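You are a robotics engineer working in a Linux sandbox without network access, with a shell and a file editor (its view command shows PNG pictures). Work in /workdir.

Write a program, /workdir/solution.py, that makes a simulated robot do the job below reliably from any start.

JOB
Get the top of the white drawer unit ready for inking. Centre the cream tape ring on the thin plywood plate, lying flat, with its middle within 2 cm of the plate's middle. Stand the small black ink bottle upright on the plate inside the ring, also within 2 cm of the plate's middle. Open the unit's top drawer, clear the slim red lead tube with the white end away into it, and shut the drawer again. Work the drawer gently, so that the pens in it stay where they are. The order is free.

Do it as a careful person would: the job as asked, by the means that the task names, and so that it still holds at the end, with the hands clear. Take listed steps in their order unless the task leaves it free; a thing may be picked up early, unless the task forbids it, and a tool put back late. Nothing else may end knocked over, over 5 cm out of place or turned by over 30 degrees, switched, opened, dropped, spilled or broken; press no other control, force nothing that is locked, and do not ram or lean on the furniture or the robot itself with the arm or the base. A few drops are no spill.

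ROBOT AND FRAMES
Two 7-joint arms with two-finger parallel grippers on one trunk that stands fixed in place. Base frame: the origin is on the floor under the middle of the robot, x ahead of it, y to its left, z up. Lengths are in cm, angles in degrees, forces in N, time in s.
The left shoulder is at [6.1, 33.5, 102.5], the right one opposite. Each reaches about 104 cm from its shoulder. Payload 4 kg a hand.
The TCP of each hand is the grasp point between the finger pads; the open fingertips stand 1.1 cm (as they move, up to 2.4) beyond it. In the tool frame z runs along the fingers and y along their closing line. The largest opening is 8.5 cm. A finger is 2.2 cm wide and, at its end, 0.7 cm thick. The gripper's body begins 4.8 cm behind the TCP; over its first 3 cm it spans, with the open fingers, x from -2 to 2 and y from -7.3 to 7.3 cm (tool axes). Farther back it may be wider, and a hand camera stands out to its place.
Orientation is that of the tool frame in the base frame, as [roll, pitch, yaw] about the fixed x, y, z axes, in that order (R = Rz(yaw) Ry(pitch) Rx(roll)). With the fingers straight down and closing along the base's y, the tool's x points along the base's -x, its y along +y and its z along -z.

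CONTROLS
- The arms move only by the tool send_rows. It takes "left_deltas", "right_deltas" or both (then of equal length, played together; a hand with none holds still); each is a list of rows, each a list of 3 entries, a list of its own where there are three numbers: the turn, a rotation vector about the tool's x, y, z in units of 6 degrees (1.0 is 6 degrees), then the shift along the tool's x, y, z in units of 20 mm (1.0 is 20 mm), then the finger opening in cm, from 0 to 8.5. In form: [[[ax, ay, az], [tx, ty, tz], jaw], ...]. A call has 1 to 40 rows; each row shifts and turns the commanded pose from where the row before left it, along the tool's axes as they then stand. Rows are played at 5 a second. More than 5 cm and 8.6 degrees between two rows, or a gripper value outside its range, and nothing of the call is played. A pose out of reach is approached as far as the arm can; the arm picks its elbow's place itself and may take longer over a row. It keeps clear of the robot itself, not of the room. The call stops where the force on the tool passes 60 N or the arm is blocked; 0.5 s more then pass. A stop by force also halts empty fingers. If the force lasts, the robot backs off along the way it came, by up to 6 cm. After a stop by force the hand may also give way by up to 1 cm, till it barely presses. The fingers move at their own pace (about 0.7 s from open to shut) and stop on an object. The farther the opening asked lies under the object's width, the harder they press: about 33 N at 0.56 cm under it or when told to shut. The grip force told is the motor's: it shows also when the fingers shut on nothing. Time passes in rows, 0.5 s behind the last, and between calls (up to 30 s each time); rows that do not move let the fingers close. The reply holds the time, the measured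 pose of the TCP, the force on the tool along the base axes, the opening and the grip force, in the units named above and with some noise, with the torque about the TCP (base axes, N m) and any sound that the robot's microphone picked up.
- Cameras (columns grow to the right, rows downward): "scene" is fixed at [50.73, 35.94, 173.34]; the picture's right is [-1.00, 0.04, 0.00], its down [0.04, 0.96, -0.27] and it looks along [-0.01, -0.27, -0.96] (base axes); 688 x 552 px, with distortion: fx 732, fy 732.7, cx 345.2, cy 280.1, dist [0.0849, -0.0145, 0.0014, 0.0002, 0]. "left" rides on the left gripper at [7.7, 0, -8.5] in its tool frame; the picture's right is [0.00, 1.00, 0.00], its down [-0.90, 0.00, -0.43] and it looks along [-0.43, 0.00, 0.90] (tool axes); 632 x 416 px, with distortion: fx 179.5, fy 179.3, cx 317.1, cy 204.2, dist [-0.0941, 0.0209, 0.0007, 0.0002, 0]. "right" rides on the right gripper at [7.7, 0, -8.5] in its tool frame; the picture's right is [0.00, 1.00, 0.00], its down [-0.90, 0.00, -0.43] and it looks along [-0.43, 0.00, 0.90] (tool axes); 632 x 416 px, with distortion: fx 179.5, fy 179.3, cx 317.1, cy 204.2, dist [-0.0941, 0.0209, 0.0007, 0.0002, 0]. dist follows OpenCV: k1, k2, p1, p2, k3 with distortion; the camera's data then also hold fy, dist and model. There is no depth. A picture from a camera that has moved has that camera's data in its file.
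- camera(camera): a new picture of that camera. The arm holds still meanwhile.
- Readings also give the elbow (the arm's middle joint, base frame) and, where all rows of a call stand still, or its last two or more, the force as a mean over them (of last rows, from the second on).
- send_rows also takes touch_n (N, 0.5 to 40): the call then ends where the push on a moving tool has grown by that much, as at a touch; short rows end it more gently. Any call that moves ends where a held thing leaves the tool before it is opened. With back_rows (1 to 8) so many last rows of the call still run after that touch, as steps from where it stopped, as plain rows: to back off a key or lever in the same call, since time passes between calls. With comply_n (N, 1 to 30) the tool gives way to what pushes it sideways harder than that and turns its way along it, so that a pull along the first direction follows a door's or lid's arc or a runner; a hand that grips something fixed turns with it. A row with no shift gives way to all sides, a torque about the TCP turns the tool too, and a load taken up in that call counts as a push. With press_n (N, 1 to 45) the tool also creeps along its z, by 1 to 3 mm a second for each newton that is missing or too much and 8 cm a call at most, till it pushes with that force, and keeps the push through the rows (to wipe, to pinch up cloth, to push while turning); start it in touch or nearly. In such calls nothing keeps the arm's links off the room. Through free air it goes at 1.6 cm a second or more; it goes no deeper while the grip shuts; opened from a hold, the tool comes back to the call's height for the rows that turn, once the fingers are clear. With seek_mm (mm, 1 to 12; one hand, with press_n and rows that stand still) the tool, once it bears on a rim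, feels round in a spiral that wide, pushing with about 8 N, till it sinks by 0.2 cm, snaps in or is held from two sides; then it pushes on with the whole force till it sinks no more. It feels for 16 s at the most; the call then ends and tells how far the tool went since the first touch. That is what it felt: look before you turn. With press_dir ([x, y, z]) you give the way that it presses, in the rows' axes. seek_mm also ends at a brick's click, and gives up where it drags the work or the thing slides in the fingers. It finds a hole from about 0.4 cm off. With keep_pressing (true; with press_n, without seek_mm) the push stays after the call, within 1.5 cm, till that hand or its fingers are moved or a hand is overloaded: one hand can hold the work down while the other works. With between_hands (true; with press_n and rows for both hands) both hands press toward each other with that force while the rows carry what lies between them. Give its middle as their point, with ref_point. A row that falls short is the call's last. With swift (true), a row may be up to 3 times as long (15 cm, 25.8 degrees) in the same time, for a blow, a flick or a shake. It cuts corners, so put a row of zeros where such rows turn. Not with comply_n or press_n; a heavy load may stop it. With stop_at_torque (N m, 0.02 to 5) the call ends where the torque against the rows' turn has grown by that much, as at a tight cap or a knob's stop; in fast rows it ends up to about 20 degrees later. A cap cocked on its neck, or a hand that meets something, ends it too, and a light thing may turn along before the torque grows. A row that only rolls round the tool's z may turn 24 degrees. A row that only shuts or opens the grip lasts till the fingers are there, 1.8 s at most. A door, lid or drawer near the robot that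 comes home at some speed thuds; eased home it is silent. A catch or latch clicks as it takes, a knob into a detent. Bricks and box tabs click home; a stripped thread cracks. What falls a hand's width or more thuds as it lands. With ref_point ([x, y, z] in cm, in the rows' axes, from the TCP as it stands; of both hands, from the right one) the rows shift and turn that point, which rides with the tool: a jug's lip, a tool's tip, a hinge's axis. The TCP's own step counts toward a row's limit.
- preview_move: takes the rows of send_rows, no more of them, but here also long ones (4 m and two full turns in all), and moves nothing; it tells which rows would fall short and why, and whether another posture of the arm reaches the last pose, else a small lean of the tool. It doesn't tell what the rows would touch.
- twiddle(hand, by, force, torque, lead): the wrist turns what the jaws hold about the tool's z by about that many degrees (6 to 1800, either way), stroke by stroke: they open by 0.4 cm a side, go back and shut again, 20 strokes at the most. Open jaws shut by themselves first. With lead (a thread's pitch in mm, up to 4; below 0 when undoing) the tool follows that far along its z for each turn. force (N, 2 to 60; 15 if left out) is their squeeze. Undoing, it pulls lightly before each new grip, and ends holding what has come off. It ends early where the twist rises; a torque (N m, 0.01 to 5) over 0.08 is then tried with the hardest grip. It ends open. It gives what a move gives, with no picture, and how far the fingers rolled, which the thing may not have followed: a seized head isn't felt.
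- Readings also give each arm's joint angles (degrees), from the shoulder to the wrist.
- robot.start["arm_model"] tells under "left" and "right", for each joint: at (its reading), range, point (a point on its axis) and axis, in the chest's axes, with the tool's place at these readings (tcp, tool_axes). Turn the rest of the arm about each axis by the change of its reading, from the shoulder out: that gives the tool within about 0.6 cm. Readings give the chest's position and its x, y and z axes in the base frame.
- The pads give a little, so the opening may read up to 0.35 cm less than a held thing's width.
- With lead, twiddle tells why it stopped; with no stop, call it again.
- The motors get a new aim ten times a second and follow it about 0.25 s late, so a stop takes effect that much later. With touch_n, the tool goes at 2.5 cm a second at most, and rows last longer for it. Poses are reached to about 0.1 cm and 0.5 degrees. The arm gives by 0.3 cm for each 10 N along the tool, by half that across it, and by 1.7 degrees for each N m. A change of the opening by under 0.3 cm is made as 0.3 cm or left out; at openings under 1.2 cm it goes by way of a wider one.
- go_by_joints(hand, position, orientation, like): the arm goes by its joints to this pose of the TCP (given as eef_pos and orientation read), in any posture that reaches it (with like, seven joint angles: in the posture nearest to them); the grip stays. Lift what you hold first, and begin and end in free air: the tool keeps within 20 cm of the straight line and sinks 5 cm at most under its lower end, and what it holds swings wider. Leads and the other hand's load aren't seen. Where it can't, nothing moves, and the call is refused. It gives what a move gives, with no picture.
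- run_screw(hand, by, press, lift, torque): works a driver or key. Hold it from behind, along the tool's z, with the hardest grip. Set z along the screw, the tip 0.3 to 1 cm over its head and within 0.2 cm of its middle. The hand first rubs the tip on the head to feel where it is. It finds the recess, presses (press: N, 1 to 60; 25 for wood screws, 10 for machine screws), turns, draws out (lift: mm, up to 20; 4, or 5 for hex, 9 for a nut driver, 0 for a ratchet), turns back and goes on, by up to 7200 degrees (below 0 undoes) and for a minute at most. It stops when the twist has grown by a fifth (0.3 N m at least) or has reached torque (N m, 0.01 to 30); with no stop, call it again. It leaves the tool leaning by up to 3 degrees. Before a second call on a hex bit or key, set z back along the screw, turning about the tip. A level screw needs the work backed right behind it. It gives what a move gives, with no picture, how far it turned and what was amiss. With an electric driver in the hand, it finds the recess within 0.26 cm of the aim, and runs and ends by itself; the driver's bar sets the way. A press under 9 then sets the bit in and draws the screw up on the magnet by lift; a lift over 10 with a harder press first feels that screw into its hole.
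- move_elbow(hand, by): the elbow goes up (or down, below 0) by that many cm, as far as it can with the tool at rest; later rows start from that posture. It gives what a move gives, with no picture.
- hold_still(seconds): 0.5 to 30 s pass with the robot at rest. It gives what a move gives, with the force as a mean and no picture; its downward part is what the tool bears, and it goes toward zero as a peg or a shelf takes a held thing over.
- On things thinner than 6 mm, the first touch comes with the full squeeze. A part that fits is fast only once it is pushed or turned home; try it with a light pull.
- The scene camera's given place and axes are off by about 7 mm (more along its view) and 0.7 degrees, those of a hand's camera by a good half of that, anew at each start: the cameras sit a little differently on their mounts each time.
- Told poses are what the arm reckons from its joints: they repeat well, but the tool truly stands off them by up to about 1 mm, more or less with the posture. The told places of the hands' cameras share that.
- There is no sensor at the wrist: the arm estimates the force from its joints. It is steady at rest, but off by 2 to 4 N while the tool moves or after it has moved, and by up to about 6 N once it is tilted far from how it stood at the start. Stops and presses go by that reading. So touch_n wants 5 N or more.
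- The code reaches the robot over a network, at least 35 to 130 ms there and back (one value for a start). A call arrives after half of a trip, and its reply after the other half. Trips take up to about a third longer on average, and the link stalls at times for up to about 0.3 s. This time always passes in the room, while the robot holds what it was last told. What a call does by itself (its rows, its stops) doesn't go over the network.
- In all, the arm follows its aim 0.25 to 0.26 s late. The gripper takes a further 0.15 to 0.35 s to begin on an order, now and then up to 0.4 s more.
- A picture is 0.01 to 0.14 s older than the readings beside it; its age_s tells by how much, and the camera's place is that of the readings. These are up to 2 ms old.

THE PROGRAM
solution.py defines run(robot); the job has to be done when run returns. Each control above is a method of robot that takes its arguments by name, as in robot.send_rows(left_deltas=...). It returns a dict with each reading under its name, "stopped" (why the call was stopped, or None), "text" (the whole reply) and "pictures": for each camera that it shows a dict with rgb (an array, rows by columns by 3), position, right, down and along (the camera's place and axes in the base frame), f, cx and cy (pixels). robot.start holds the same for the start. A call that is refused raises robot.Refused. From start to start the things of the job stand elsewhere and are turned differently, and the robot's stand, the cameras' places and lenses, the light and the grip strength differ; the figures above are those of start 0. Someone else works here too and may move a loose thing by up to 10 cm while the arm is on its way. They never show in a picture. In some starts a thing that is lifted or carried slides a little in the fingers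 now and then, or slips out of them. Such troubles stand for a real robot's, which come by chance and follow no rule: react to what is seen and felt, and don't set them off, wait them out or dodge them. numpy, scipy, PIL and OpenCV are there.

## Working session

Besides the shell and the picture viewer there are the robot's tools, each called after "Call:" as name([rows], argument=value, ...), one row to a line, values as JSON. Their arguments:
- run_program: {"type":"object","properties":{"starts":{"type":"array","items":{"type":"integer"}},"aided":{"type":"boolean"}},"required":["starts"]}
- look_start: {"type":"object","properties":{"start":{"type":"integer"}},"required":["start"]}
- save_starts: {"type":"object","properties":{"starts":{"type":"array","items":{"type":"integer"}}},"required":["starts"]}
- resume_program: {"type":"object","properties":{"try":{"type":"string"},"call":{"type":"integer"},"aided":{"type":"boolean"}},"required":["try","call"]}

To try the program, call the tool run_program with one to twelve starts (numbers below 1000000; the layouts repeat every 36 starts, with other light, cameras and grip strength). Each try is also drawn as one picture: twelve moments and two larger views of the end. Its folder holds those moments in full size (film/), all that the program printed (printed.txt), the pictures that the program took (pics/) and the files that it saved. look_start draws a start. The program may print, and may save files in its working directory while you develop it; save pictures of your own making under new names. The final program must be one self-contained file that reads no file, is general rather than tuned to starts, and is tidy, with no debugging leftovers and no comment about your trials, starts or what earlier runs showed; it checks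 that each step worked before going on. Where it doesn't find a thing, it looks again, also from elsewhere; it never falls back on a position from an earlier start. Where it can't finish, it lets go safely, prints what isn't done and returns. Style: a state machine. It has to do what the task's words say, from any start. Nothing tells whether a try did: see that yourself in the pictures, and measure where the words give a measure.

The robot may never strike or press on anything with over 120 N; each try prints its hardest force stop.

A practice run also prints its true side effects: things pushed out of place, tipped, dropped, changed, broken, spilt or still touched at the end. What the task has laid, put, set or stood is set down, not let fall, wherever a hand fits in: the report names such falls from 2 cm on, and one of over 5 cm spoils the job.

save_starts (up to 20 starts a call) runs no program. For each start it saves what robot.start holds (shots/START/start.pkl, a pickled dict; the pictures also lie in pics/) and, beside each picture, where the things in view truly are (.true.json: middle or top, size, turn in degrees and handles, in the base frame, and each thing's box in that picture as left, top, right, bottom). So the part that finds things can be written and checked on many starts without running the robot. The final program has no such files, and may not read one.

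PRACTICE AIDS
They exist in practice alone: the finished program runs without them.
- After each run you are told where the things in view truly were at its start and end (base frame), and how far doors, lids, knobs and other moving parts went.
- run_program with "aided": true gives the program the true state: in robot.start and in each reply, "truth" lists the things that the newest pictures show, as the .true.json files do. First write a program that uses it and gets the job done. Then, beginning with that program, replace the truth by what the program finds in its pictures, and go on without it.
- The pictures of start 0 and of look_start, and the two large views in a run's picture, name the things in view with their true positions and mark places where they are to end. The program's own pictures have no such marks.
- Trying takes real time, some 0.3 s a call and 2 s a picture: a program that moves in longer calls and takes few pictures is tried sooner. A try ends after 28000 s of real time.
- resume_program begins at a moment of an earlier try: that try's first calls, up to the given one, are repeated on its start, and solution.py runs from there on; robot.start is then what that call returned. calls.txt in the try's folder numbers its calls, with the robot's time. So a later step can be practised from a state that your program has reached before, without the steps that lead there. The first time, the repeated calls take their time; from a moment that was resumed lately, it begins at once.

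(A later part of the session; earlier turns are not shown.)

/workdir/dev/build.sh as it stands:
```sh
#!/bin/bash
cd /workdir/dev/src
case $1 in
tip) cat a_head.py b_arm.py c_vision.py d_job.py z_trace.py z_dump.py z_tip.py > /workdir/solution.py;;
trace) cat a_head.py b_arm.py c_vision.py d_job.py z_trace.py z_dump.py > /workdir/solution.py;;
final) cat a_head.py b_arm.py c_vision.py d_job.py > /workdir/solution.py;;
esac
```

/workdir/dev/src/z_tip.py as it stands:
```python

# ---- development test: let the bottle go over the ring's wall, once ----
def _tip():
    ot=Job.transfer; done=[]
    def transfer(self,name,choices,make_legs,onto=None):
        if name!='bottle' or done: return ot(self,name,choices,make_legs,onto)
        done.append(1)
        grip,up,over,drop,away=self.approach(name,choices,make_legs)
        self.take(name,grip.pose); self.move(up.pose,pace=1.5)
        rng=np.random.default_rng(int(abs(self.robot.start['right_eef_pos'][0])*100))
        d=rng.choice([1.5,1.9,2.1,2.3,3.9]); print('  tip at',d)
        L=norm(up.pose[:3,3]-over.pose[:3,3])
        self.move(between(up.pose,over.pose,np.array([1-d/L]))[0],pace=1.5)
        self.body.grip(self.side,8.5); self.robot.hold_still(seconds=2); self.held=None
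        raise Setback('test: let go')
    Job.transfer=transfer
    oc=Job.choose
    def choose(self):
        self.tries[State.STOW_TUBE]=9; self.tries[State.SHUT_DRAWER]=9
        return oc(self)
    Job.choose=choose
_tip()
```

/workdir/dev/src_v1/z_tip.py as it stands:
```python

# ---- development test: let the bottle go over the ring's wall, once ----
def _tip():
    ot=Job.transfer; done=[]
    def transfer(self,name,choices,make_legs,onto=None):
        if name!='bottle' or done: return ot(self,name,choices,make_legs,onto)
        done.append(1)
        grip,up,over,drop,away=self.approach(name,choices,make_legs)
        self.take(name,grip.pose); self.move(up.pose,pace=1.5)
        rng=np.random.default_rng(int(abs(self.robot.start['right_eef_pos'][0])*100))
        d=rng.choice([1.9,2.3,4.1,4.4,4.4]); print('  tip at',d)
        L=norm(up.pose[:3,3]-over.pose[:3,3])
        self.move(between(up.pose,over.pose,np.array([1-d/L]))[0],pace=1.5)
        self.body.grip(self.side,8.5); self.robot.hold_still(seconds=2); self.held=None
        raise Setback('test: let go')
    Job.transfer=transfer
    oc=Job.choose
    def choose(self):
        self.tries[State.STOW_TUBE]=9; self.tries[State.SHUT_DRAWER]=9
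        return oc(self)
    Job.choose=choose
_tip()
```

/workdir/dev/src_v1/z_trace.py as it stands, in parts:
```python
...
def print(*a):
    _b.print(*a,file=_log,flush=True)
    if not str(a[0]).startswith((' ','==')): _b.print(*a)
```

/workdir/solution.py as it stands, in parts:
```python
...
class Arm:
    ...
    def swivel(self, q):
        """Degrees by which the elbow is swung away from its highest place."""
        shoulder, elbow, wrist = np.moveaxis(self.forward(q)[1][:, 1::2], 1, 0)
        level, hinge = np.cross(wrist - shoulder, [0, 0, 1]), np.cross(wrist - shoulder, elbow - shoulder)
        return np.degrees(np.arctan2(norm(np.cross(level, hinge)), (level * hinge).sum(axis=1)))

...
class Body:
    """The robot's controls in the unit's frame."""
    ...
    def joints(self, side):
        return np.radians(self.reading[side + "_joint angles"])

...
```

View /workdir/runs/020_start180/film.png

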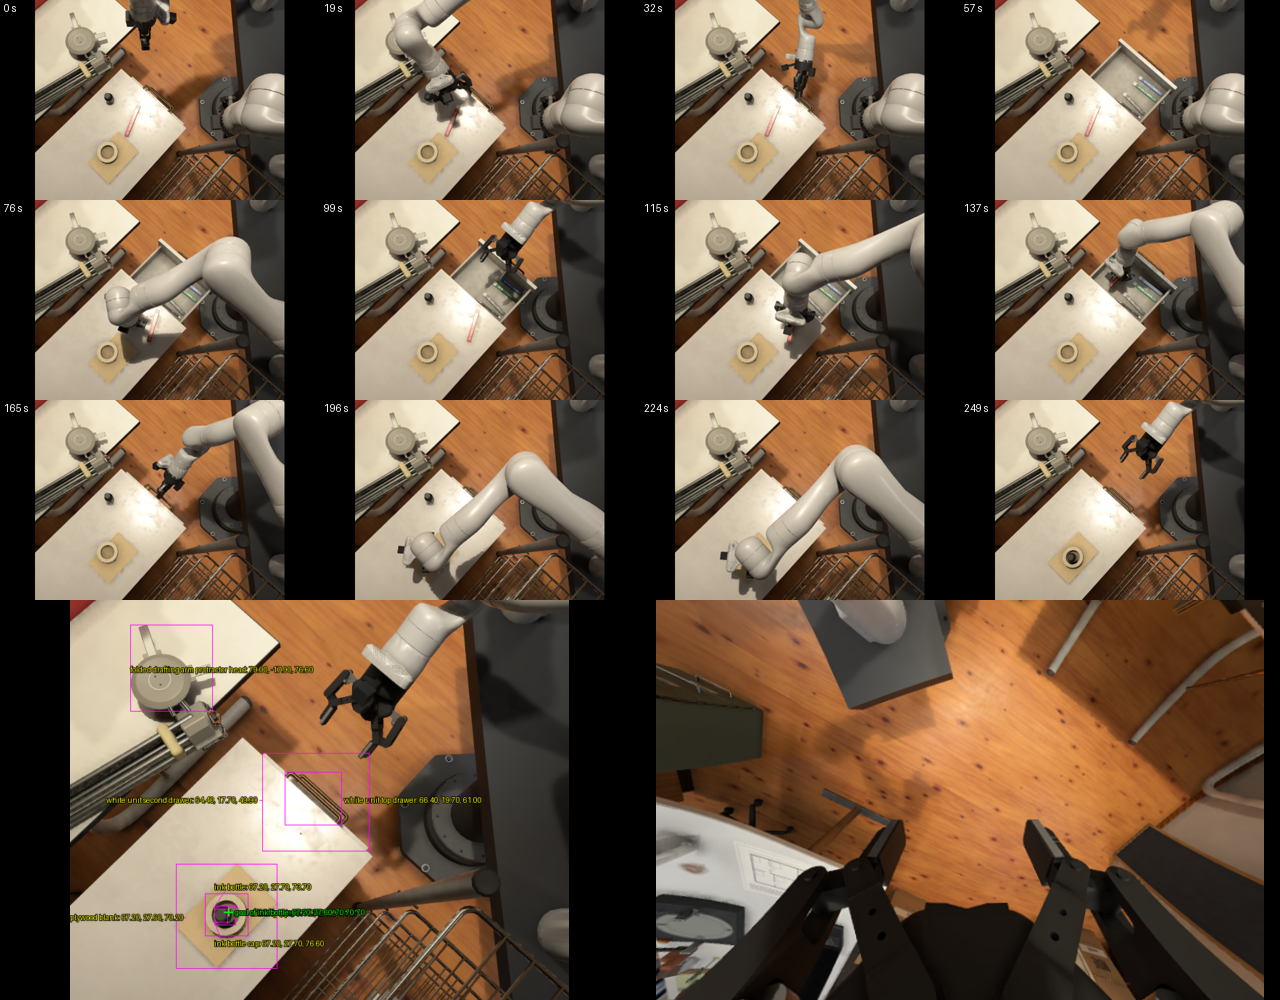

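View /workdir/runs/020_start189/film.png

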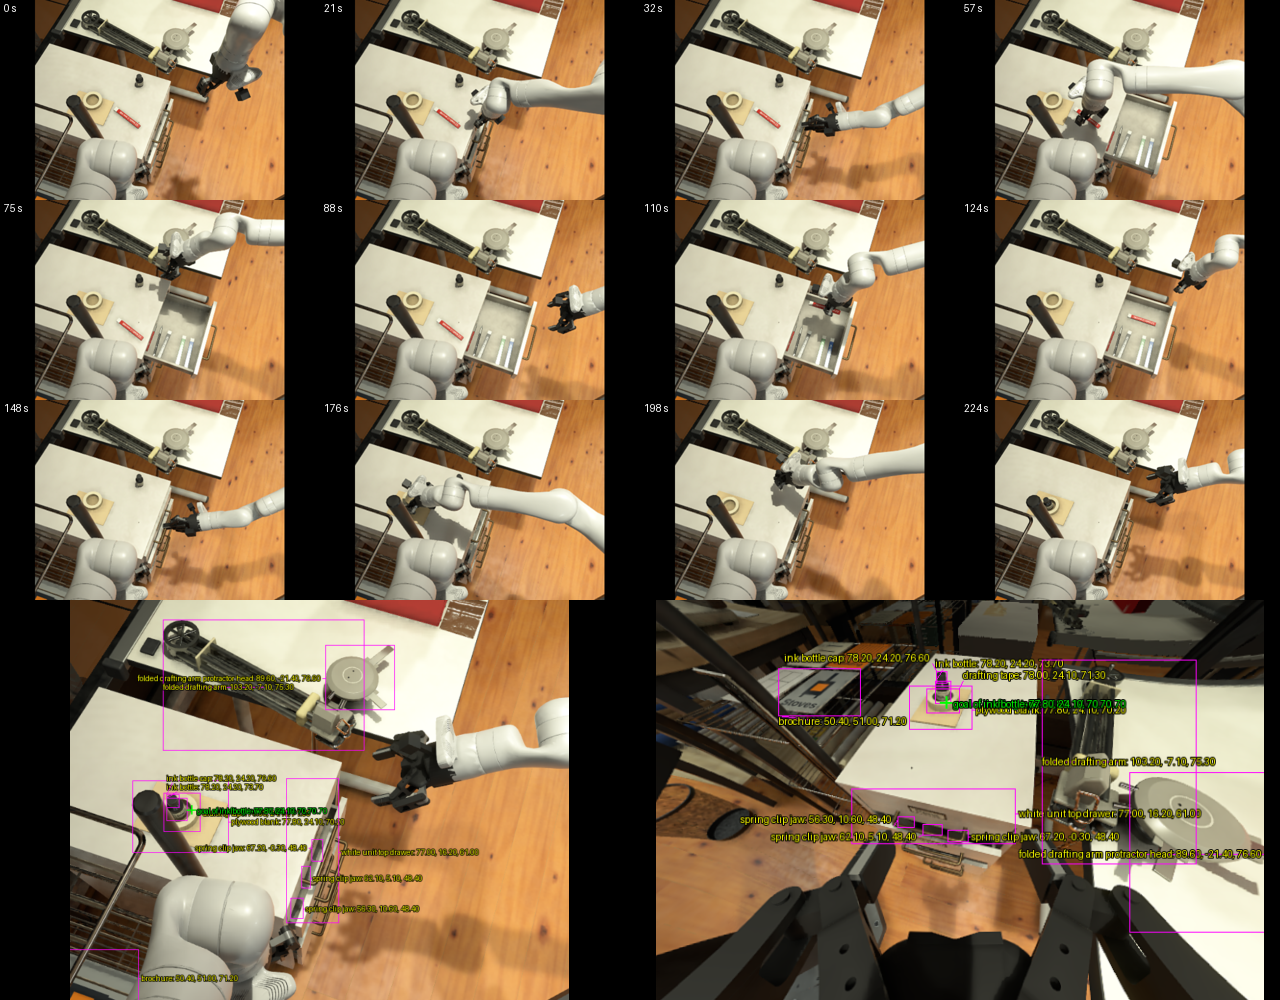

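View /workdir/runs/020_start197/film.png

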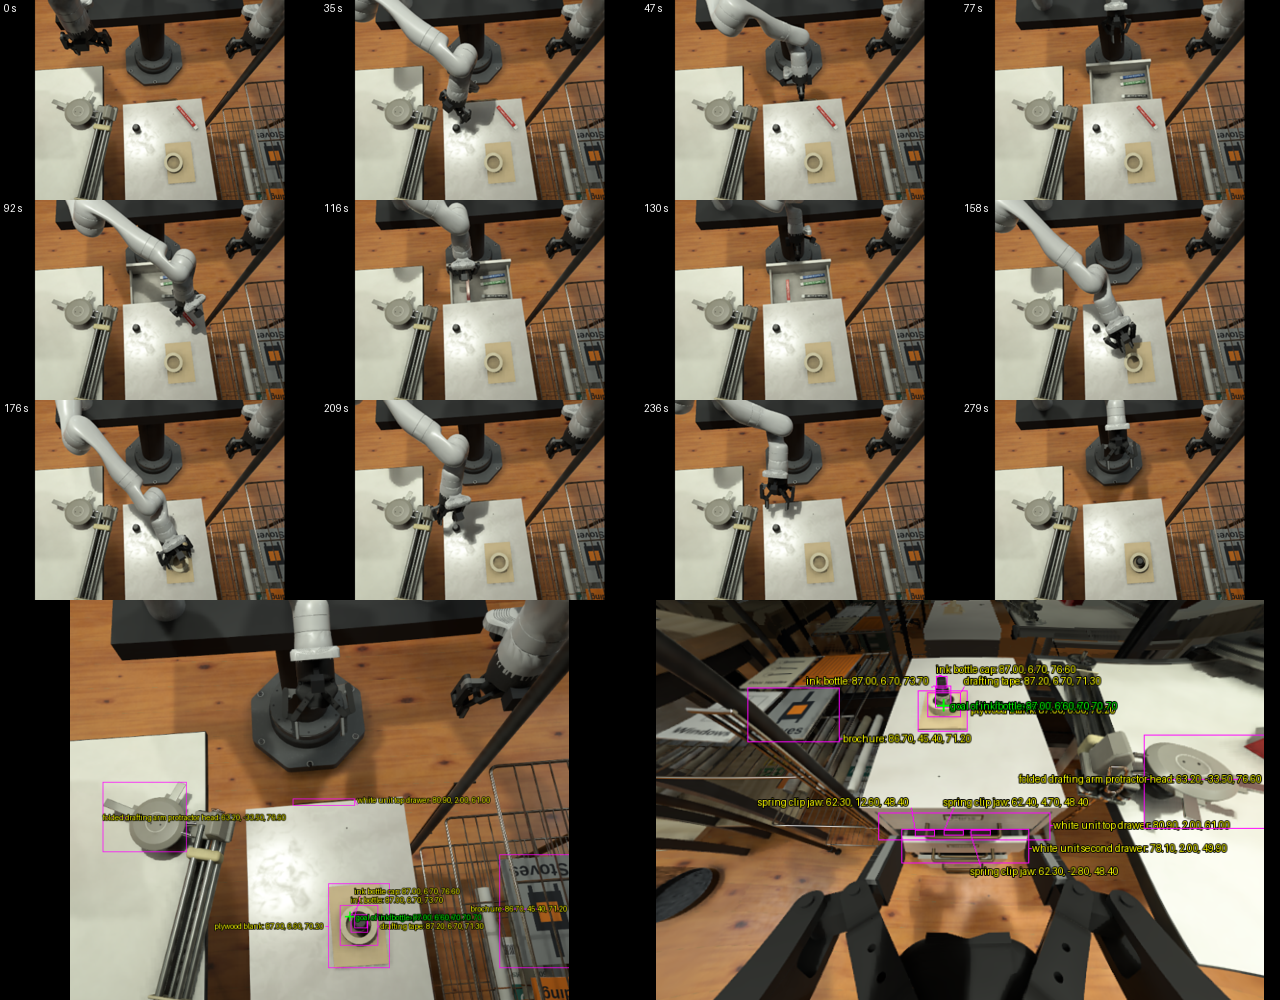

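```bash
cd /workdir/dev; cat src/z_trace.py src/z_dump.py src/z_pens.py; ls
```

```text
# ---- development trace ----
import time as _time
def _trace():
    op=Job.plan
    def plan(self,*a):
        t=_time.process_time(); p=op(self,*a)
        print('  plan',p.arm.side,[np.round(c,1).tolist() if not isinstance(c,bool) else c for c in p.choice],'cost %.1f'%p.cost,'q',np.degrees(p.postures[0]).round().astype(int).tolist(),'cpu %.1f'%(_time.process_time()-t)); return p
    Job.plan=plan
    osend=Body.send
    def send(self,side,rows,**k):
        s=osend(self,side,rows,**k); r=self.reading
        print('    t%.0f'%r['clock'],side[0],len(rows),k or '',self.tcp(side)[:3,3].round(2).tolist(),'F',r[side+'_force'],'gap',r[side+'_finger_gap'],r[side+'_finger_force'],(s or '')[:75],[l for l in r['text'].split('\n') if 'sound' in l or 'heard' in l] or ''); return s
    Body.send=send
    oh=Body.hop
    def hop(self,side,goal):
        q=self.joints(side); oh(self,side,goal)
        print('    t%.0f hop'%self.reading['clock'],side,np.degrees(goal-q).round().astype(int).tolist(),'err %.1f'%np.degrees(np.abs(goal-self.joints(side)).max()))
    Body.hop=hop
    for s in State:
        f=getattr(Job,s.name.lower(),None)
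        if f and s is not State.CHOOSE:
            def g(self,f=f,s=s):
                print('==',s.name); self.now=s.name; return f(self)
            setattr(Job,s.name.lower(),g)
_trace()

import builtins as _b
_log=open('log.txt','w')
def print(*a):
    _b.print(*a,file=_log,flush=True)
    if not str(a[0]).startswith((' ','==')): _b.print(*a)


# ---- development dump: pictures, readings and (where given) errors against the truth ----
import pickle as _pickle
_NM={'drafting tape':'ring','plywood blank':'plate','ink bottle':'bottle','lead tube':'tube'}
def _truth(B,truth):
    T={}
    for t in truth or []:
        if t['name']=='white unit top drawer': T['travel']=t['now']
        if t['name'] in _NM and 'centre' in t:
            p=apply(B,[t['centre']])[0]
            if abs(p[1])>19 or p[2]>85 or (t['name']=='lead tube' and p[2]<68 and p[1]>4): continue
            T[_NM[t['name']]]=np.r_[p[:2],t['yaw']+bearing(B[:,0]),t['foot_top_z'][0],t['tilt']]
    return T
def _dump():
    n=[0]
    def picture(self,camera):
        r=self.robot.camera(camera=camera); n[0]+=1; self.last=r.get('truth')
        pic=dict(r['pictures'][camera]); pic['rgb']=cv2.imencode('.png',pic['rgb'])[1]
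        _pickle.dump(dict(pic=pic,truth=self.last,side=camera,reading={k:v for k,v in self.body.reading.items() if k not in('pictures','truth','text')},things={k:tuple(v) for k,v in self.scene.things.items()},travel=self.scene.travel,state=self.now,held=self.held),open(f'look_{n[0]:02d}.pkl','wb'))
        return View(camera,r['pictures'][camera],self.body)
    Job.picture=picture
    notes=[]
    osight=Scene.sight
    def sight(self,view,name):
        s=osight(self,view,name); notes.append('%s %.2f/%.1f'%(name[:2],s.score,s.share)); return s
    Scene.sight=sight
    olook=Job.look
    def look(self):
        notes.clear(); t=_time.process_time(); seen=olook(self); S=self.scene; T=_truth(self.body.base,self.last); out=[]
        for k,v in S.things.items():
            e=''
            if k in T:
                d=v.xy-T[k][:2]
                if k=='tube': d=np.array([abs(d@direction(T[k][2]))-0.65,d@direction(T[k][2]+90)])
                e=' e%.2f'%norm(d)+('!!' if norm(d)>0.5 else '')
            out.append('%s%s(%.1f,%.1f%s)%s'%(k[:2],'*'*(k not in seen),*v.xy,',%.0f'%v.yaw if k=='tube' else ',%.0f,%.1f,L%.0f'%v[2:5] if v.askew else '',e))
        print('  look',n[0],self.side[0],self.view.eye.round().astype(int).tolist(),'tr',None if S.travel is None else round(S.travel,2),'H' if 'handle' in seen else '-','(%.2f)'%T['travel'] if 'travel' in T else '','stowed'*S.stowed,' '.join(out),'|',' '.join(notes),'cpu%.1f'%(_time.process_time()-t))
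        return seen
    Job.look=look
    omoved=Job.has_moved
    def has_moved(self,name):
        notes.clear(); m=omoved(self,name); print('  look',n[0],'moved?',m,*notes); return m
    Job.has_moved=has_moved
    global fit_bottle
    ofit=fit_bottle
    def fit_bottle(views,known=None):
        sc,p=ofit(views,known); print('  fit',len(views),'%.2f'%sc,p.round(1).tolist()); return sc,p
    ofs=Scene.free_spots
    def free_spots(self,view):
        s=ofs(self,view); print('  spots',[(round(float(c),2),p.round(1).tolist()) for c,p in s]); return s
    Scene.free_spots=free_spots
_dump()
def run(robot):
    _pickle.dump({k:v for k,v in robot.start.items()},open('start.pkl','wb'))
    Job(robot).run()

# ---- development probe: where the pens lie after the first opening and after a second one ----
def _pens(J,tag):
    J.view_from(*DRAWER_VIEW); tr=[t['now'] for t in J.last if t['name']=='white unit top drawer'][0]
    P=sorted([(round(float(p[1]),2),round(float(p[0]+tr),2),t['yaw']) for t in J.last if t['name'] in('lead tube','clutch pencil') for p in apply(J.body.base,[t['centre']]) if p[2]<65])
    print('PENS',tag,P)
_stow=Job.stow_tube
def stow_tube(self):
    _pens(self,'before'); return _stow(self)
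Job.stow_tube=stow_tube
_fin=Job.finish
def finish(self):
    _fin(self); self.open_drawer(); _pens(self,'after'); return State.END
Job.finish=finish
build.sh
common.py
env.py
feas.py
feas2.py
hand.py
hand2.py
hand3.py
iktest.py
kin0.py
m.png
m_left0.jpg
m_left1.jpg
m_left2.jpg
m_right0.jpg
m_right1.jpg
m_right2.jpg
m_scene0.jpg
m_scene1.jpg
m_scene2.jpg
mkviews.py
mock.py
mont.py
probe_base.py
replay.py
room.py
rt.py
src
src_v1
sw.py
t.py
ta.py
tab.py
tb.py
td.py
tf.py
tf2.py
tf3.py
tf4.py
tf5.py
tg.py
th.py
tm.py
tq.py
tq2.py
tr.py
tri1.py
tri2.py
tu.py
tv.py
vt.py
```

```bash
cd /workdir/dev; cp ../solution.py final_020.py; ./build.sh trace; cat src/z_pens.py >> ../solution.py; cat >> ../solution.py <<'EOF'

# ---- development probe: joint moves that miss their posture ----
_oh2=Body.hop
def _hop(self,side,goal):
    q=self.joints(side)
    try: _oh2(self,side,goal)
    except Setback:
        print('HOPMISS from',np.degrees(q).round(1).tolist(),'goal',np.degrees(goal).round(1).tolist(),'got',np.degrees(self.joints(side)).round(1).tolist(),'swivel',self.arms[side].swivel(np.array([q,goal,self.joints(side)])).round().tolist(),self.reading['text'][:300].replace('\n',' | '))
        raise
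Body.hop=_hop
EOF
```

```text
(no output)
```

Call:
run_program(starts=[193,180], aided=true)

```text
start 193: the program ran to its end; ended at 303 s after 120 calls; force stops 0; side effects: none; picture: runs/021_start193/film.png
truly, at the start (base frame, cm): drafting tape middle [76.2, 32.7, 71.3], turned -45.0 degrees; plywood blank middle [74.2, 34.7, 70.2], turned 45.0 degrees; ink bottle middle [75.7, 12.1, 73.3], turned -45.0 degrees; white unit top drawer middle [73.0, 26.4, 61.0], slid to 0.6 (shut 0.0, open 38.0); lead tube middle [62.6, 22.8, 70.4], turned 172.0 degrees; lettering machine write button middle [13.4, 92.9, 81.2], slid to -0.0 (shut 0.0, open 0.3); lettering machine p key middle [11.3, 89.7, 81.2], slid to -0.0 (shut 0.0, open 0.3); lettering machine o key middle [9.4, 91.7, 81.2], slid to -0.0 (shut 0.0, open 0.3); lettering machine l key middle [8.0, 89.1, 81.2], slid to -0.0 (shut 0.0, open 0.3); lettering machine i key middle [7.4, 93.7, 81.2], slid to -0.0 (shut 0.0, open 0.3); lettering machine clear key middle [6.8, 86.3, 81.2], slid to -0.0 (shut 0.0, open 0.3); lettering machine k key middle [6.0, 91.1, 81.2], slid to -0.0 (shut 0.0, open 0.3); lettering machine u key middle [5.4, 95.7, 81.2], slid to -0.0 (shut 0.0, open 0.3); lettering machine j key middle [4.1, 93.1, 81.2], slid to -0.0 (shut 0.0, open 0.3); lettering machine m key middle [2.7, 90.4, 81.2], slid to -0.0 (shut 0.0, open 0.3); lettering machine middle [8.8, 105.0, 82.2], turned -45.0 degrees
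truly, at the end (base frame, cm): drafting tape middle [74.3, 34.7, 71.3], turned -43.0 degrees; plywood blank middle [74.2, 34.7, 70.2], turned 45.0 degrees; ink bottle middle [74.4, 34.8, 73.7], turned -26.0 degrees; white unit top drawer middle [57.9, 11.3, 61.0], slid to 21.97 (shut 0.0, open 38.0); lead tube middle [54.5, -1.5, 59.2], turned -140.0 degrees; white unit top drawer inside top [61.0, 14.4, 58.8], turned -45.0 degrees; lead tube middle [41.9, 4.8, 59.2], turned -42.0 degrees; lead tube middle [44.5, 7.4, 59.2], turned -42.0 degrees; lead tube middle [49.7, 12.6, 59.2], turned -49.0 degrees; clutch pencil middle [52.6, 14.2, 59.3], turned -41.0 degrees; clutch pencil middle [54.8, 16.4, 59.3], turned -46.0 degrees; clutch pencil middle [57.0, 18.6, 59.3], turned -43.0 degrees; clutch pencil middle [59.2, 20.9, 59.3], turned -47.0 degrees; technical pen middle [60.9, 23.9, 59.4], turned -41.0 degrees
truly, parts that move: white unit top drawer slides from 0 (shut) to 380 (open) mm: 6 at the start, -0 to 220.3 on the way, 219.7 at the end; lettering machine write button slides from 0 (shut) to 3 (open) mm: -0 at the start, -0 to -0 on the way, -0 at the end; lettering machine p key slides from 0 (shut) to 3 (open) mm: -0 at the start, -0 to -0 on the way, -0 at the end; lettering machine o key slides from 0 (shut) to 3 (open) mm: -0 at the start, -0 to -0 on the way, -0 at the end; lettering machine l key slides from 0 (shut) to 3 (open) mm: -0 at the start, -0 to -0 on the way, -0 at the end; lettering machine i key slides from 0 (shut) to 3 (open) mm: -0 at the start, -0 to -0 on the way, -0 at the end; lettering machine clear key slides from 0 (shut) to 3 (open) mm: -0 at the start, -0 to -0 on the way, -0 at the end; lettering machine k key slides from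 0 (shut) to 3 (open) mm: -0 at the start, -0 to -0 on the way, -0 at the end
PENS before []
STOW_TUBE: the left hand was stopped: stopped in row 7 (left hand): the held thing left the tool; the commanded pose is now the measured one
The job is done.
PENS after [(-6.63, 9.68, -140.0), (5.8, 25.67, -43.0), (5.81, 19.45, -41.0), (5.81, 22.56, -46.0), (5.87, 28.85, -47.0), (6.73, 16.26, -49.0), (6.74, 5.23, -42.0), (6.74, 8.91, -42.0)]

start 180: the program ran to its end; ended at 241 s after 120 calls; force stops 0; side effects: none; picture: runs/021_start180/film.png
truly, at the start (base frame, cm): drafting tape middle [69.1, 25.6, 71.3], turned -45.0 degrees; plywood blank middle [67.2, 27.6, 70.2], turned 45.0 degrees; ink bottle middle [68.6, 4.9, 73.3], turned -45.0 degrees; white unit top drawer middle [66.0, 19.3, 61.0], slid to 0.6 (shut 0.0, open 38.0); lead tube middle [59.8, 13.9, 70.4], turned -113.0 degrees; ink bottle cap middle [68.6, 4.9, 76.2], turned -45.0 degrees; folded drafting arm protractor head middle [79.0, -17.9, 76.6], turned to -0.0 degrees (shut -45.0, open 45.0); folded drafting arm middle [92.6, -3.6, 75.3], turned -58.0 degrees
truly, at the end (base frame, cm): drafting tape middle [67.2, 27.6, 71.3], turned -43.0 degrees; plywood blank middle [67.2, 27.6, 70.2], turned 45.0 degrees; ink bottle middle [67.3, 27.6, 73.7], turned -26.0 degrees; white unit top drawer middle [51.0, 4.3, 61.0], slid to 21.83 (shut 0.0, open 38.0); lead tube middle [48.5, -7.5, 59.2], turned -135.0 degrees; white unit top drawer inside top [54.1, 7.4, 58.8], turned -45.0 degrees; lead tube middle [34.9, -2.2, 59.2], turned -42.0 degrees; lead tube middle [37.6, 0.4, 59.2], turned -42.0 degrees; lead tube middle [42.7, 5.6, 59.2], turned -49.0 degrees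; clutch pencil middle [45.6, 7.2, 59.3], turned -41.0 degrees; clutch pencil middle [47.9, 9.5, 59.3], turned -46.0 degrees; clutch pencil middle [50.0, 11.6, 59.3], turned -43.0 degrees; clutch pencil middle [52.3, 13.9, 59.3], turned -47.0 degrees; technical pen middle [53.9, 16.9, 59.4], turned -41.0 degrees
truly, parts that move: white unit top drawer slides from 0 (shut) to 380 (open) mm: 6 at the start, -0 to 221.3 on the way, 218.3 at the end; folded drafting arm protractor head turns from -45 (shut) to 45 (open) degrees: -0 at the start, -0 to -0 on the way, -0 at the end; spring clip jaw turns from 0 (shut) to 24 (open) degrees: -0 at the start, -0 to -0 on the way, -0 at the end; spring clip jaw turns from 0 (shut) to 24 (open) degrees: -0 at the start, -0 to -0 on the way, -0 at the end; white unit second drawer slides from 0 (shut) to 380 (open) mm: 30 at the start, 30 to 30 on the way, 30 at the end; spring clip jaw turns from 0 (shut) to 24 (open) degrees: -0 at the start, -0 to -0 on the way, -0 at the end; white unit third drawer slides from 0 (shut) to 380 (open) mm: 0 at the start, 0 to 0 on the way, 0 at the end
PENS before [(5.84, 28.8, -47.0), (5.85, 19.33, -41.0), (5.85, 22.58, -46.0), (5.85, 25.55, -43.0), (6.71, 8.86, -42.0), (6.78, 16.15, -49.0), (6.79, 5.12, -42.0)]
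The job is done.
PENS after [(-6.66, 10.98, -135.0), (5.79, 19.32, -41.0), (5.79, 22.58, -46.0), (5.79, 25.55, -43.0), (5.79, 28.8, -47.0), (6.64, 8.86, -42.0), (6.7, 5.11, -42.0), (6.71, 16.14, -49.0)]
```

```bash
cd /workdir/dev; cat > ../solution.py <<'EOF'
def run(robot):
    s=robot.start
    print(s['text'][:900])
EOF
grep -n "hop\|plan\|==" ../runs/021_start193/log.txt | sed -n 1,40p | cut -c1-170
```

```text
1:== FIND_UNIT
2:== SURVEY
3:  plan right [0, 55] cost 2.0 q [13, 49, -33, 128, -9, -47, 31] cpu 0.0
4:    t8 hop right [12, 12, 4, 43, -33, -113, -108] err 0.8
6:  plan right [30, 18] cost 4.7 q [24, 65, -26, 34, 12, 70, 39] cpu 0.0
7:    t16 hop right [11, 17, 6, -94, 21, 116, 9] err 1.4
10:== OPEN_DRAWER
11:  plan right [62, 90, -30] cost 2.9 q [-3, 85, -20, 93, -101, 46, 77] cpu 0.6
12:    t24 hop right [-17, 12, 3, 37, -68, -15, 23] err 1.4
13:    t28 hop right [-11, 8, 3, 23, -45, -9, 15] err 0.3
24:  plan right [30, 33] cost 2.3 q [5, 41, 0, 118, -75, 32, 139] cpu 0.0
25:    t52 hop right [24, -46, 8, 0, 23, -26, 36] err 2.8
29:== STOW_TUBE
30:  plan right [0, 18] cost 2.2 q [53, 29, 23, 117, -40, 22, 45] cpu 0.0
31:    t60 hop right [51, -11, 25, -1, 34, -8, -93] err 1.2
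34:  plan left [0, 0, 0, 0, [-11.7, -6.5], 0, False] cost 4.2 q [25, 52, 30, 75, -27, 60, 16] cpu 3.0
35:    t69 hop right [32, -40, -18, 8, 32, 46, 0] err 3.5
36:    t71 hop right [9, -9, -1, 1, 7, 6, -1] err 2.6
37:    t73 hop left [-3, 1, 12, -3, 24, 12, -15] err 1.2
38:    t78 hop left [-7, -22, 19, 22, 65, 45, -5] err 3.4
39:    t83 hop left [-18, -47, 20, 59, 48, 80, 35] err 3.1
40:    t87 hop left [62, -15, -2, -17, -1, 31, -18] err 3.2
41:    t90 hop left [71, 13, 6, -12, -5, -3, 2] err 0.7
42:    t92 hop left [11, 17, 11, -16, -7, -5, -4] err 4.8
43:    t94 hop left [15, 33, 21, -23, -12, -11, -12] err 2.9
44:    t97 hop left [-12, 17, -2, 6, -5, -7, -12] err 0.9
57:== RECOVER
61:== SURVEY
62:  plan left [-90, 5] cost 2.5 q [32, 57, 74, 74, -59, 85, 82] cpu 0.0
63:    t131 hop left [-22, -3, 35, 0, -19, 26, 136] err 5.2
66:  plan left [0, 55] cost 1.7 q [76, 57, 29, 88, 36, 58, -126] cpu 0.0
67:    t145 hop left [46, 2, -40, 14, 91, -24, -206] err 0.5
69:  plan left [0, 33] cost 0.2 q [76, 55, 15, 80, 22, 61, -124] cpu 0.0
70:    t148 hop left [0, -3, -14, -7, -14, 3, 2] err 1.1
73:== SHUT_DRAWER
74:  plan left [46, 90, 0] cost 1.5 q [80, 76, 12, 67, 30, 67, -49] cpu 0.1
75:    t156 hop right [48, 0, 2, -25, 1, 25, 0] err 3.8
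76:    t161 hop left [4, 21, -4, -14, 9, 6, 75] err 0.2
89:== CENTRE_RING
90:  plan left [0, 12, False, 8.5] cost 2.1 q [26, 68, 67, 67, -67, 69, 35] cpu 0.3
```

Call:
resume_program(try="runs/020_start193", call=28)

```text
start 193: the program ran to its end; ended at 88 s after 0 calls; force stops 0; side effects: none; picture: runs/022_start193/film.png
truly, at the start (base frame, cm): drafting tape middle [76.2, 32.7, 71.3], turned -45.0 degrees; plywood blank middle [74.2, 34.7, 70.2], turned 45.0 degrees; ink bottle middle [75.7, 12.1, 73.3], turned -45.0 degrees; white unit top drawer middle [73.0, 26.4, 61.0], slid to 0.6 (shut 0.0, open 38.0); lead tube middle [62.6, 22.8, 70.4], turned 172.0 degrees; lettering machine write button middle [13.4, 92.9, 81.2], slid to -0.0 (shut 0.0, open 0.3); lettering machine p key middle [11.3, 89.7, 81.2], slid to -0.0 (shut 0.0, open 0.3); lettering machine o key middle [9.4, 91.7, 81.2], slid to -0.0 (shut 0.0, open 0.3); lettering machine l key middle [8.0, 89.1, 81.2], slid to -0.0 (shut 0.0, open 0.3); lettering machine i key middle [7.4, 93.7, 81.2], slid to -0.0 (shut 0.0, open 0.3); lettering machine clear key middle [6.8, 86.3, 81.2], slid to -0.0 (shut 0.0, open 0.3); lettering machine k key middle [6.0, 91.1, 81.2], slid to -0.0 (shut 0.0, open 0.3); lettering machine u key middle [5.4, 95.7, 81.2], slid to -0.0 (shut 0.0, open 0.3); lettering machine j key middle [4.1, 93.1, 81.2], slid to -0.0 (shut 0.0, open 0.3); lettering machine m key middle [2.7, 90.4, 81.2], slid to -0.0 (shut 0.0, open 0.3); lettering machine middle [8.8, 105.0, 82.2], turned -45.0 degrees
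truly, at the end (base frame, cm): drafting tape middle [76.2, 32.7, 71.3], turned -45.0 degrees; plywood blank middle [74.2, 34.7, 70.2], turned 45.0 degrees; ink bottle middle [75.7, 12.1, 73.3], turned -45.0 degrees; white unit top drawer middle [58.0, 11.3, 61.0], slid to 21.94 (shut 0.0, open 38.0); lead tube middle [62.6, 22.8, 70.4], turned 172.0 degrees; lead tube middle [44.6, 7.4, 59.2], turned -42.0 degrees; lead tube middle [41.9, 4.8, 59.2], turned -42.0 degrees; ink bottle cap middle [75.7, 12.1, 76.2], turned -45.0 degrees
truly, parts that move: white unit top drawer slides from 0 (shut) to 380 (open) mm: 6 at the start, 6 to 219.4 on the way, 219.4 at the end; lettering machine write button slides from 0 (shut) to 3 (open) mm: -0 at the start, -0 to -0 on the way, -0 at the end; lettering machine p key slides from 0 (shut) to 3 (open) mm: -0 at the start, -0 to -0 on the way, -0 at the end; lettering machine o key slides from 0 (shut) to 3 (open) mm: -0 at the start, -0 to -0 on the way, -0 at the end; lettering machine l key slides from 0 (shut) to 3 (open) mm: -0 at the start, -0 to -0 on the way, -0 at the end; lettering machine i key slides from 0 (shut) to 3 (open) mm: -0 at the start, -0 to -0 on the way, -0 at the end; lettering machine clear key slides from 0 (shut) to 3 (open) mm: -0 at the start, -0 to -0 on the way, -0 at the end; lettering machine k key slides from 0 (shut) to 3 (open) mm: -0 at the start, -0 to -0 on the way, -0 at the end
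clock: 88.3
left_eef_pos: [43.65, 18.3, 86.62]
left_orientation: [164.2, 5.9, -36.0]
left_force: [-1.7, 1.4, 0.4]
left_moment: [-0.05, -0.13, 0.15]
left_finger_gap: 8.5
left_finger_force: 0.1
left_joint angles: [32.2, 35.5, 30.7, 100.5, -30.5, 65.7, 47.9]
left_elbow: [27.21, 20.42, 136.49]
right_eef_pos: [24.34, -51.08, 95.59]
right_orientation: [-179.9, 0.0, 83.6]
right_force: [0.4, 0.1, 1.9]
right_moment: [-0.02, 0.18, -0.08]
right_finger_gap: 8.5
right_finger_force: 0.1
right_joint angles: [-39.7, -0.1, 5.1, 125.0, 0.1, 55.1, 128.4]
right_elbow: [5.69, -33.4, 144.6]
chest position: [0.01, 0.0, 102.49]
chest axes: [[1.0, 0.0, 0.0], [0.0, 1.0, 0.0], [0.0, 0.0, 1.0]]
```

Call:
resume_program(try="runs/020_start193", call=29)

```text
start 193: the program ran to its end; ended at 91 s after 0 calls; force stops 0; side effects: none; picture: runs/023_start193/film.png
truly, at the start (base frame, cm): drafting tape middle [76.2, 32.7, 71.3], turned -45.0 degrees; plywood blank middle [74.2, 34.7, 70.2], turned 45.0 degrees; ink bottle middle [75.7, 12.1, 73.3], turned -45.0 degrees; white unit top drawer middle [73.0, 26.4, 61.0], slid to 0.6 (shut 0.0, open 38.0); lead tube middle [62.6, 22.8, 70.4], turned 172.0 degrees; lettering machine write button middle [13.4, 92.9, 81.2], slid to -0.0 (shut 0.0, open 0.3); lettering machine p key middle [11.3, 89.7, 81.2], slid to -0.0 (shut 0.0, open 0.3); lettering machine o key middle [9.4, 91.7, 81.2], slid to -0.0 (shut 0.0, open 0.3); lettering machine l key middle [8.0, 89.1, 81.2], slid to -0.0 (shut 0.0, open 0.3); lettering machine i key middle [7.4, 93.7, 81.2], slid to -0.0 (shut 0.0, open 0.3); lettering machine clear key middle [6.8, 86.3, 81.2], slid to -0.0 (shut 0.0, open 0.3); lettering machine k key middle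 [6.0, 91.1, 81.2], slid to -0.0 (shut 0.0, open 0.3); lettering machine u key middle [5.4, 95.7, 81.2], slid to -0.0 (shut 0.0, open 0.3); lettering machine j key middle [4.1, 93.1, 81.2], slid to -0.0 (shut 0.0, open 0.3); lettering machine m key middle [2.7, 90.4, 81.2], slid to -0.0 (shut 0.0, open 0.3); lettering machine middle [8.8, 105.0, 82.2], turned -45.0 degrees
truly, at the end (base frame, cm): drafting tape middle [76.2, 32.7, 71.3], turned -45.0 degrees; plywood blank middle [74.2, 34.7, 70.2], turned 45.0 degrees; ink bottle middle [75.7, 12.1, 73.3], turned -45.0 degrees; white unit top drawer middle [58.0, 11.3, 61.0], slid to 21.94 (shut 0.0, open 38.0); lead tube middle [62.6, 22.8, 70.4], turned 172.0 degrees; white unit top drawer inside top [61.1, 14.4, 58.8], turned -45.0 degrees; ink bottle cap middle [75.7, 12.1, 76.2], turned -45.0 degrees; clutch pencil middle [57.0, 18.6, 59.3], turned -43.0 degrees; clutch pencil middle [54.8, 16.5, 59.3], turned -46.0 degrees; clutch pencil middle [52.6, 14.2, 59.3], turned -41.0 degrees; lead tube middle [49.7, 12.6, 59.2], turned -49.0 degrees; brochure middle [46.9, 61.6, 71.2], turned -45.0 degrees; white unit second drawer middle [71.5, 24.8, 49.9], slid to 3.0 (shut 0.0, open 38.0); folded drafting arm middle [99.6, 3.5, 75.3], turned -58.0 degrees; lead tube middle [44.6, 7.4, 59.2], turned -42.0 degrees
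truly, parts that move: white unit top drawer slides from 0 (shut) to 380 (open) mm: 6 at the start, 6 to 219.4 on the way, 219.4 at the end; lettering machine write button slides from 0 (shut) to 3 (open) mm: -0 at the start, -0 to -0 on the way, -0 at the end; lettering machine p key slides from 0 (shut) to 3 (open) mm: -0 at the start, -0 to -0 on the way, -0 at the end; lettering machine o key slides from 0 (shut) to 3 (open) mm: -0 at the start, -0 to -0 on the way, -0 at the end; lettering machine l key slides from 0 (shut) to 3 (open) mm: -0 at the start, -0 to -0 on the way, -0 at the end; lettering machine i key slides from 0 (shut) to 3 (open) mm: -0 at the start, -0 to -0 on the way, -0 at the end; lettering machine clear key slides from 0 (shut) to 3 (open) mm: -0 at the start, -0 to -0 on the way, -0 at the end; lettering machine k key slides from 0 (shut) to 3 (open) mm: -0 at the start, -0 to -0 on the way, -0 at the end
clock: 91.0
left_eef_pos: [64.44, 31.54, 90.85]
left_orientation: [-180.0, -5.0, -44.9]
left_force: [-0.6, 1.7, -0.6]
left_moment: [-0.26, -0.08, -0.01]
left_finger_gap: 8.5
left_finger_force: 0.1
left_joint angles: [30.3, 55.2, 69.1, 73.9, -55.6, 82.0, 80.0]
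left_elbow: [36.61, 16.22, 125.99]
right_eef_pos: [24.33, -51.09, 95.59]
right_orientation: [-179.9, 0.0, 83.6]
right_force: [0.8, -0.1, 1.9]
right_moment: [0.02, 0.23, -0.08]
right_finger_gap: 8.5
right_finger_force: 0.1
right_joint angles: [-39.7, -0.1, 5.1, 125.1, 0.1, 55.1, 128.4]
right_elbow: [5.69, -33.4, 144.6]
chest position: [0.01, 0.0, 102.49]
chest axes: [[1.0, 0.0, 0.0], [0.0, 1.0, 0.0], [0.0, 0.0, 1.0]]
```

Call:
resume_program(try="runs/020_start193", call=21)

```text
start 193: the program ran to its end; ended at 67 s after 0 calls; force stops 0; side effects: none; picture: runs/024_start193/film.png
truly, at the start (base frame, cm): drafting tape middle [76.2, 32.7, 71.3], turned -45.0 degrees; plywood blank middle [74.2, 34.7, 70.2], turned 45.0 degrees; ink bottle middle [75.7, 12.1, 73.3], turned -45.0 degrees; white unit top drawer middle [73.0, 26.4, 61.0], slid to 0.6 (shut 0.0, open 38.0); lead tube middle [62.6, 22.8, 70.4], turned 172.0 degrees; lettering machine write button middle [13.4, 92.9, 81.2], slid to -0.0 (shut 0.0, open 0.3); lettering machine p key middle [11.3, 89.7, 81.2], slid to -0.0 (shut 0.0, open 0.3); lettering machine o key middle [9.4, 91.7, 81.2], slid to -0.0 (shut 0.0, open 0.3); lettering machine l key middle [8.0, 89.1, 81.2], slid to -0.0 (shut 0.0, open 0.3); lettering machine i key middle [7.4, 93.7, 81.2], slid to -0.0 (shut 0.0, open 0.3); lettering machine clear key middle [6.8, 86.3, 81.2], slid to -0.0 (shut 0.0, open 0.3); lettering machine k key middle [6.0, 91.1, 81.2], slid to -0.0 (shut 0.0, open 0.3); lettering machine u key middle [5.4, 95.7, 81.2], slid to -0.0 (shut 0.0, open 0.3); lettering machine j key middle [4.1, 93.1, 81.2], slid to -0.0 (shut 0.0, open 0.3); lettering machine m key middle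 [2.7, 90.4, 81.2], slid to -0.0 (shut 0.0, open 0.3); lettering machine middle [8.8, 105.0, 82.2], turned -45.0 degrees
truly, at the end (base frame, cm): drafting tape middle [76.2, 32.7, 71.3], turned -45.0 degrees; plywood blank middle [74.2, 34.7, 70.2], turned 45.0 degrees; ink bottle middle [75.7, 12.1, 73.3], turned -45.0 degrees; white unit top drawer middle [58.0, 11.3, 61.0], slid to 21.94 (shut 0.0, open 38.0); lead tube middle [62.6, 22.8, 70.4], turned 172.0 degrees; lettering machine t key middle [1.4, 99.6, 81.2], slid to -0.0 (shut 0.0, open 0.3); lettering machine y key middle [3.4, 97.7, 81.2], slid to -0.0 (shut 0.0, open 0.3); lettering machine middle [8.8, 105.0, 82.2], turned -45.0 degrees; lettering machine u key middle [5.4, 95.7, 81.2], slid to -0.0 (shut 0.0, open 0.3); lettering machine h key middle [2.1, 95.0, 81.2], slid to -0.0 (shut 0.0, open 0.3); lettering machine j key middle [4.1, 93.1, 81.2], slid to -0.0 (shut 0.0, open 0.3); lettering machine i key middle [7.4, 93.7, 81.2], slid to -0.0 (shut 0.0, open 0.3); lettering machine pen carriage middle [7.7, 122.6, 84.5], slid to 0.0 (shut 0.0, open 24.0); lettering machine k key middle [6.0, 91.1, 81.2], slid to -0.0 (shut 0.0, open 0.3); lettering machine m key middle [2.7, 90.4, 81.2], slid to -0.0 (shut 0.0, open 0.3); lettering machine o key middle [9.4, 91.7, 81.2], slid to -0.0 (shut 0.0, open 0.3)
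truly, parts that move: white unit top drawer slides from 0 (shut) to 380 (open) mm: 6 at the start, 6 to 219.4 on the way, 219.4 at the end; lettering machine write button slides from 0 (shut) to 3 (open) mm: -0 at the start, -0 to -0 on the way, -0 at the end; lettering machine p key slides from 0 (shut) to 3 (open) mm: -0 at the start, -0 to -0 on the way, -0 at the end; lettering machine o key slides from 0 (shut) to 3 (open) mm: -0 at the start, -0 to -0 on the way, -0 at the end; lettering machine l key slides from 0 (shut) to 3 (open) mm: -0 at the start, -0 to -0 on the way, -0 at the end; lettering machine i key slides from 0 (shut) to 3 (open) mm: -0 at the start, -0 to -0 on the way, -0 at the end; lettering machine clear key slides from 0 (shut) to 3 (open) mm: -0 at the start, -0 to -0 on the way, -0 at the end; lettering machine k key slides from 0 (shut) to 3 (open) mm: -0 at the start, -0 to -0 on the way, -0 at the end
clock: 66.7
left_eef_pos: [1.94, 106.61, 89.16]
left_orientation: [156.1, -15.5, -173.4]
left_force: [-1.5, -0.7, 0.9]
left_moment: [0.11, -0.09, 0.0]
left_finger_gap: 8.5
left_finger_force: 0.1
left_joint angles: [-99.9, 56.7, -35.2, 59.6, -121.4, -59.8, 53.2]
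left_elbow: [-0.69, 67.32, 125.89]
right_eef_pos: [24.33, -51.05, 95.6]
right_orientation: [-179.9, 0.0, 83.6]
right_force: [1.5, 1.0, 0.1]
right_moment: [-0.1, 0.34, -0.07]
right_finger_gap: 8.5
right_finger_force: 0.1
right_joint angles: [-39.7, -0.1, 5.1, 125.1, 0.1, 55.1, 128.3]
right_elbow: [5.59, -33.4, 144.6]
chest position: [0.01, 0.0, 102.49]
chest axes: [[1.0, 0.0, 0.0], [0.0, 1.0, 0.0], [0.0, 0.0, 1.0]]
```

Call:
resume_program(try="runs/020_start193", call=22)

```text
start 193: the program ran to its end; ended at 70 s after 0 calls; force stops 0; side effects: none; picture: runs/025_start193/film.png
truly, at the start (base frame, cm): drafting tape middle [76.2, 32.7, 71.3], turned -45.0 degrees; plywood blank middle [74.2, 34.7, 70.2], turned 45.0 degrees; ink bottle middle [75.7, 12.1, 73.3], turned -45.0 degrees; white unit top drawer middle [73.0, 26.4, 61.0], slid to 0.6 (shut 0.0, open 38.0); lead tube middle [62.6, 22.8, 70.4], turned 172.0 degrees; lettering machine write button middle [13.4, 92.9, 81.2], slid to -0.0 (shut 0.0, open 0.3); lettering machine p key middle [11.3, 89.7, 81.2], slid to -0.0 (shut 0.0, open 0.3); lettering machine o key middle [9.4, 91.7, 81.2], slid to -0.0 (shut 0.0, open 0.3); lettering machine l key middle [8.0, 89.1, 81.2], slid to -0.0 (shut 0.0, open 0.3); lettering machine i key middle [7.4, 93.7, 81.2], slid to -0.0 (shut 0.0, open 0.3); lettering machine clear key middle [6.8, 86.3, 81.2], slid to -0.0 (shut 0.0, open 0.3); lettering machine k key middle [6.0, 91.1, 81.2], slid to -0.0 (shut 0.0, open 0.3); lettering machine u key middle [5.4, 95.7, 81.2], slid to -0.0 (shut 0.0, open 0.3); lettering machine j key middle [4.1, 93.1, 81.2], slid to -0.0 (shut 0.0, open 0.3); lettering machine m key middle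 [2.7, 90.4, 81.2], slid to -0.0 (shut 0.0, open 0.3); lettering machine middle [8.8, 105.0, 82.2], turned -45.0 degrees
truly, at the end (base frame, cm): drafting tape middle [76.2, 32.7, 71.3], turned -45.0 degrees; plywood blank middle [74.2, 34.7, 70.2], turned 45.0 degrees; ink bottle middle [75.7, 12.1, 73.3], turned -45.0 degrees; white unit top drawer middle [58.0, 11.3, 61.0], slid to 21.94 (shut 0.0, open 38.0); lead tube middle [62.6, 22.8, 70.4], turned 172.0 degrees; lettering machine pen carriage middle [7.7, 122.6, 84.5], slid to 0.0 (shut 0.0, open 24.0); lettering machine t key middle [1.4, 99.6, 81.2], slid to -0.0 (shut 0.0, open 0.3); lettering machine middle [8.8, 105.0, 82.2], turned -45.0 degrees; lettering machine y key middle [3.4, 97.7, 81.2], slid to -0.0 (shut 0.0, open 0.3); lettering machine h key middle [2.1, 95.0, 81.2], slid to -0.0 (shut 0.0, open 0.3); lettering machine u key middle [5.4, 95.7, 81.2], slid to -0.0 (shut 0.0, open 0.3); lettering machine j key middle [4.1, 93.1, 81.2], slid to -0.0 (shut 0.0, open 0.3); lettering machine i key middle [7.4, 93.7, 81.2], slid to -0.0 (shut 0.0, open 0.3); lettering machine m key middle [2.7, 90.4, 81.2], slid to -0.0 (shut 0.0, open 0.3); lettering machine k key middle [6.0, 91.1, 81.2], slid to -0.0 (shut 0.0, open 0.3); lettering machine o key middle [9.4, 91.7, 81.2], slid to -0.0 (shut 0.0, open 0.3)
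truly, parts that move: white unit top drawer slides from 0 (shut) to 380 (open) mm: 6 at the start, 6 to 219.4 on the way, 219.4 at the end; lettering machine write button slides from 0 (shut) to 3 (open) mm: -0 at the start, -0 to -0 on the way, -0 at the end; lettering machine p key slides from 0 (shut) to 3 (open) mm: -0 at the start, -0 to -0 on the way, -0 at the end; lettering machine o key slides from 0 (shut) to 3 (open) mm: -0 at the start, -0 to -0 on the way, -0 at the end; lettering machine l key slides from 0 (shut) to 3 (open) mm: -0 at the start, -0 to -0 on the way, -0 at the end; lettering machine i key slides from 0 (shut) to 3 (open) mm: -0 at the start, -0 to -0 on the way, -0 at the end; lettering machine clear key slides from 0 (shut) to 3 (open) mm: -0 at the start, -0 to -0 on the way, -0 at the end; lettering machine k key slides from 0 (shut) to 3 (open) mm: -0 at the start, -0 to -0 on the way, -0 at the end
clock: 70.4
left_eef_pos: [-7.94, 116.54, 111.69]
left_orientation: [136.1, -59.2, 146.4]
left_force: [-1.5, 1.5, -1.9]
left_moment: [0.25, 0.3, -0.05]
left_finger_gap: 8.5
left_finger_force: 0.1
left_joint angles: [-103.2, 39.8, -5.5, 72.4, -49.3, -0.7, 30.4]
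left_elbow: [-0.69, 59.12, 134.79]
right_eef_pos: [24.33, -51.05, 95.6]
right_orientation: [-179.9, 0.0, 83.6]
right_force: [1.1, 0.6, -0.1]
right_moment: [-0.05, 0.24, -0.06]
right_finger_gap: 8.5
right_finger_force: 0.1
right_joint angles: [-39.7, -0.1, 5.1, 125.1, 0.1, 55.1, 128.3]
right_elbow: [5.59, -33.4, 144.6]
chest position: [0.01, 0.0, 102.49]
chest axes: [[1.0, 0.0, 0.0], [0.0, 1.0, 0.0], [0.0, 0.0, 1.0]]
```

```bash
cd /workdir/dev; ./build.sh final; cmp ../solution.py ../runs/020_start180/solution.py && echo same; python3 -c "
from PIL import Image
P='/workdir/runs/020_start180/pics/'
ims=[Image.open(P+n+'.png').convert('RGB') for n in ('032_right','043_left','047_left','055_left')]
W=Image.new('RGB',(632*2,416*2))
for i,m in enumerate(ims): W.paste(m,((i%2)*632,(i//2)*416))
W.save('/workdir/dev/m180.png')"; sed -n 17,40p ../runs/020_start180/calls.txt | tr '\n' ';'
```

```text
same
17 31.5 s send_rows;18 33.1 s send_rows;19 43.7 s send_rows;20 45.4 s send_rows;21 47.2 s send_rows;22 47.2 s camera;23 50.7 s go_by_joints;24 52.3 s send_rows;25 52.3 s camera;26 57.3 s go_by_joints;27 59.8 s go_by_joints;28 60.7 s go_by_joints;29 61.7 s go_by_joints;30 62.7 s go_by_joints;31 63.7 s go_by_joints;32 64.9 s go_by_joints;33 66.9 s go_by_joints;34 67.0 s camera;35 69.3 s send_rows;36 70.5 s send_rows;37 70.5 s camera;38 71.9 s send_rows;39 74.3 s send_rows;40 75.8 s send_rows;
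```

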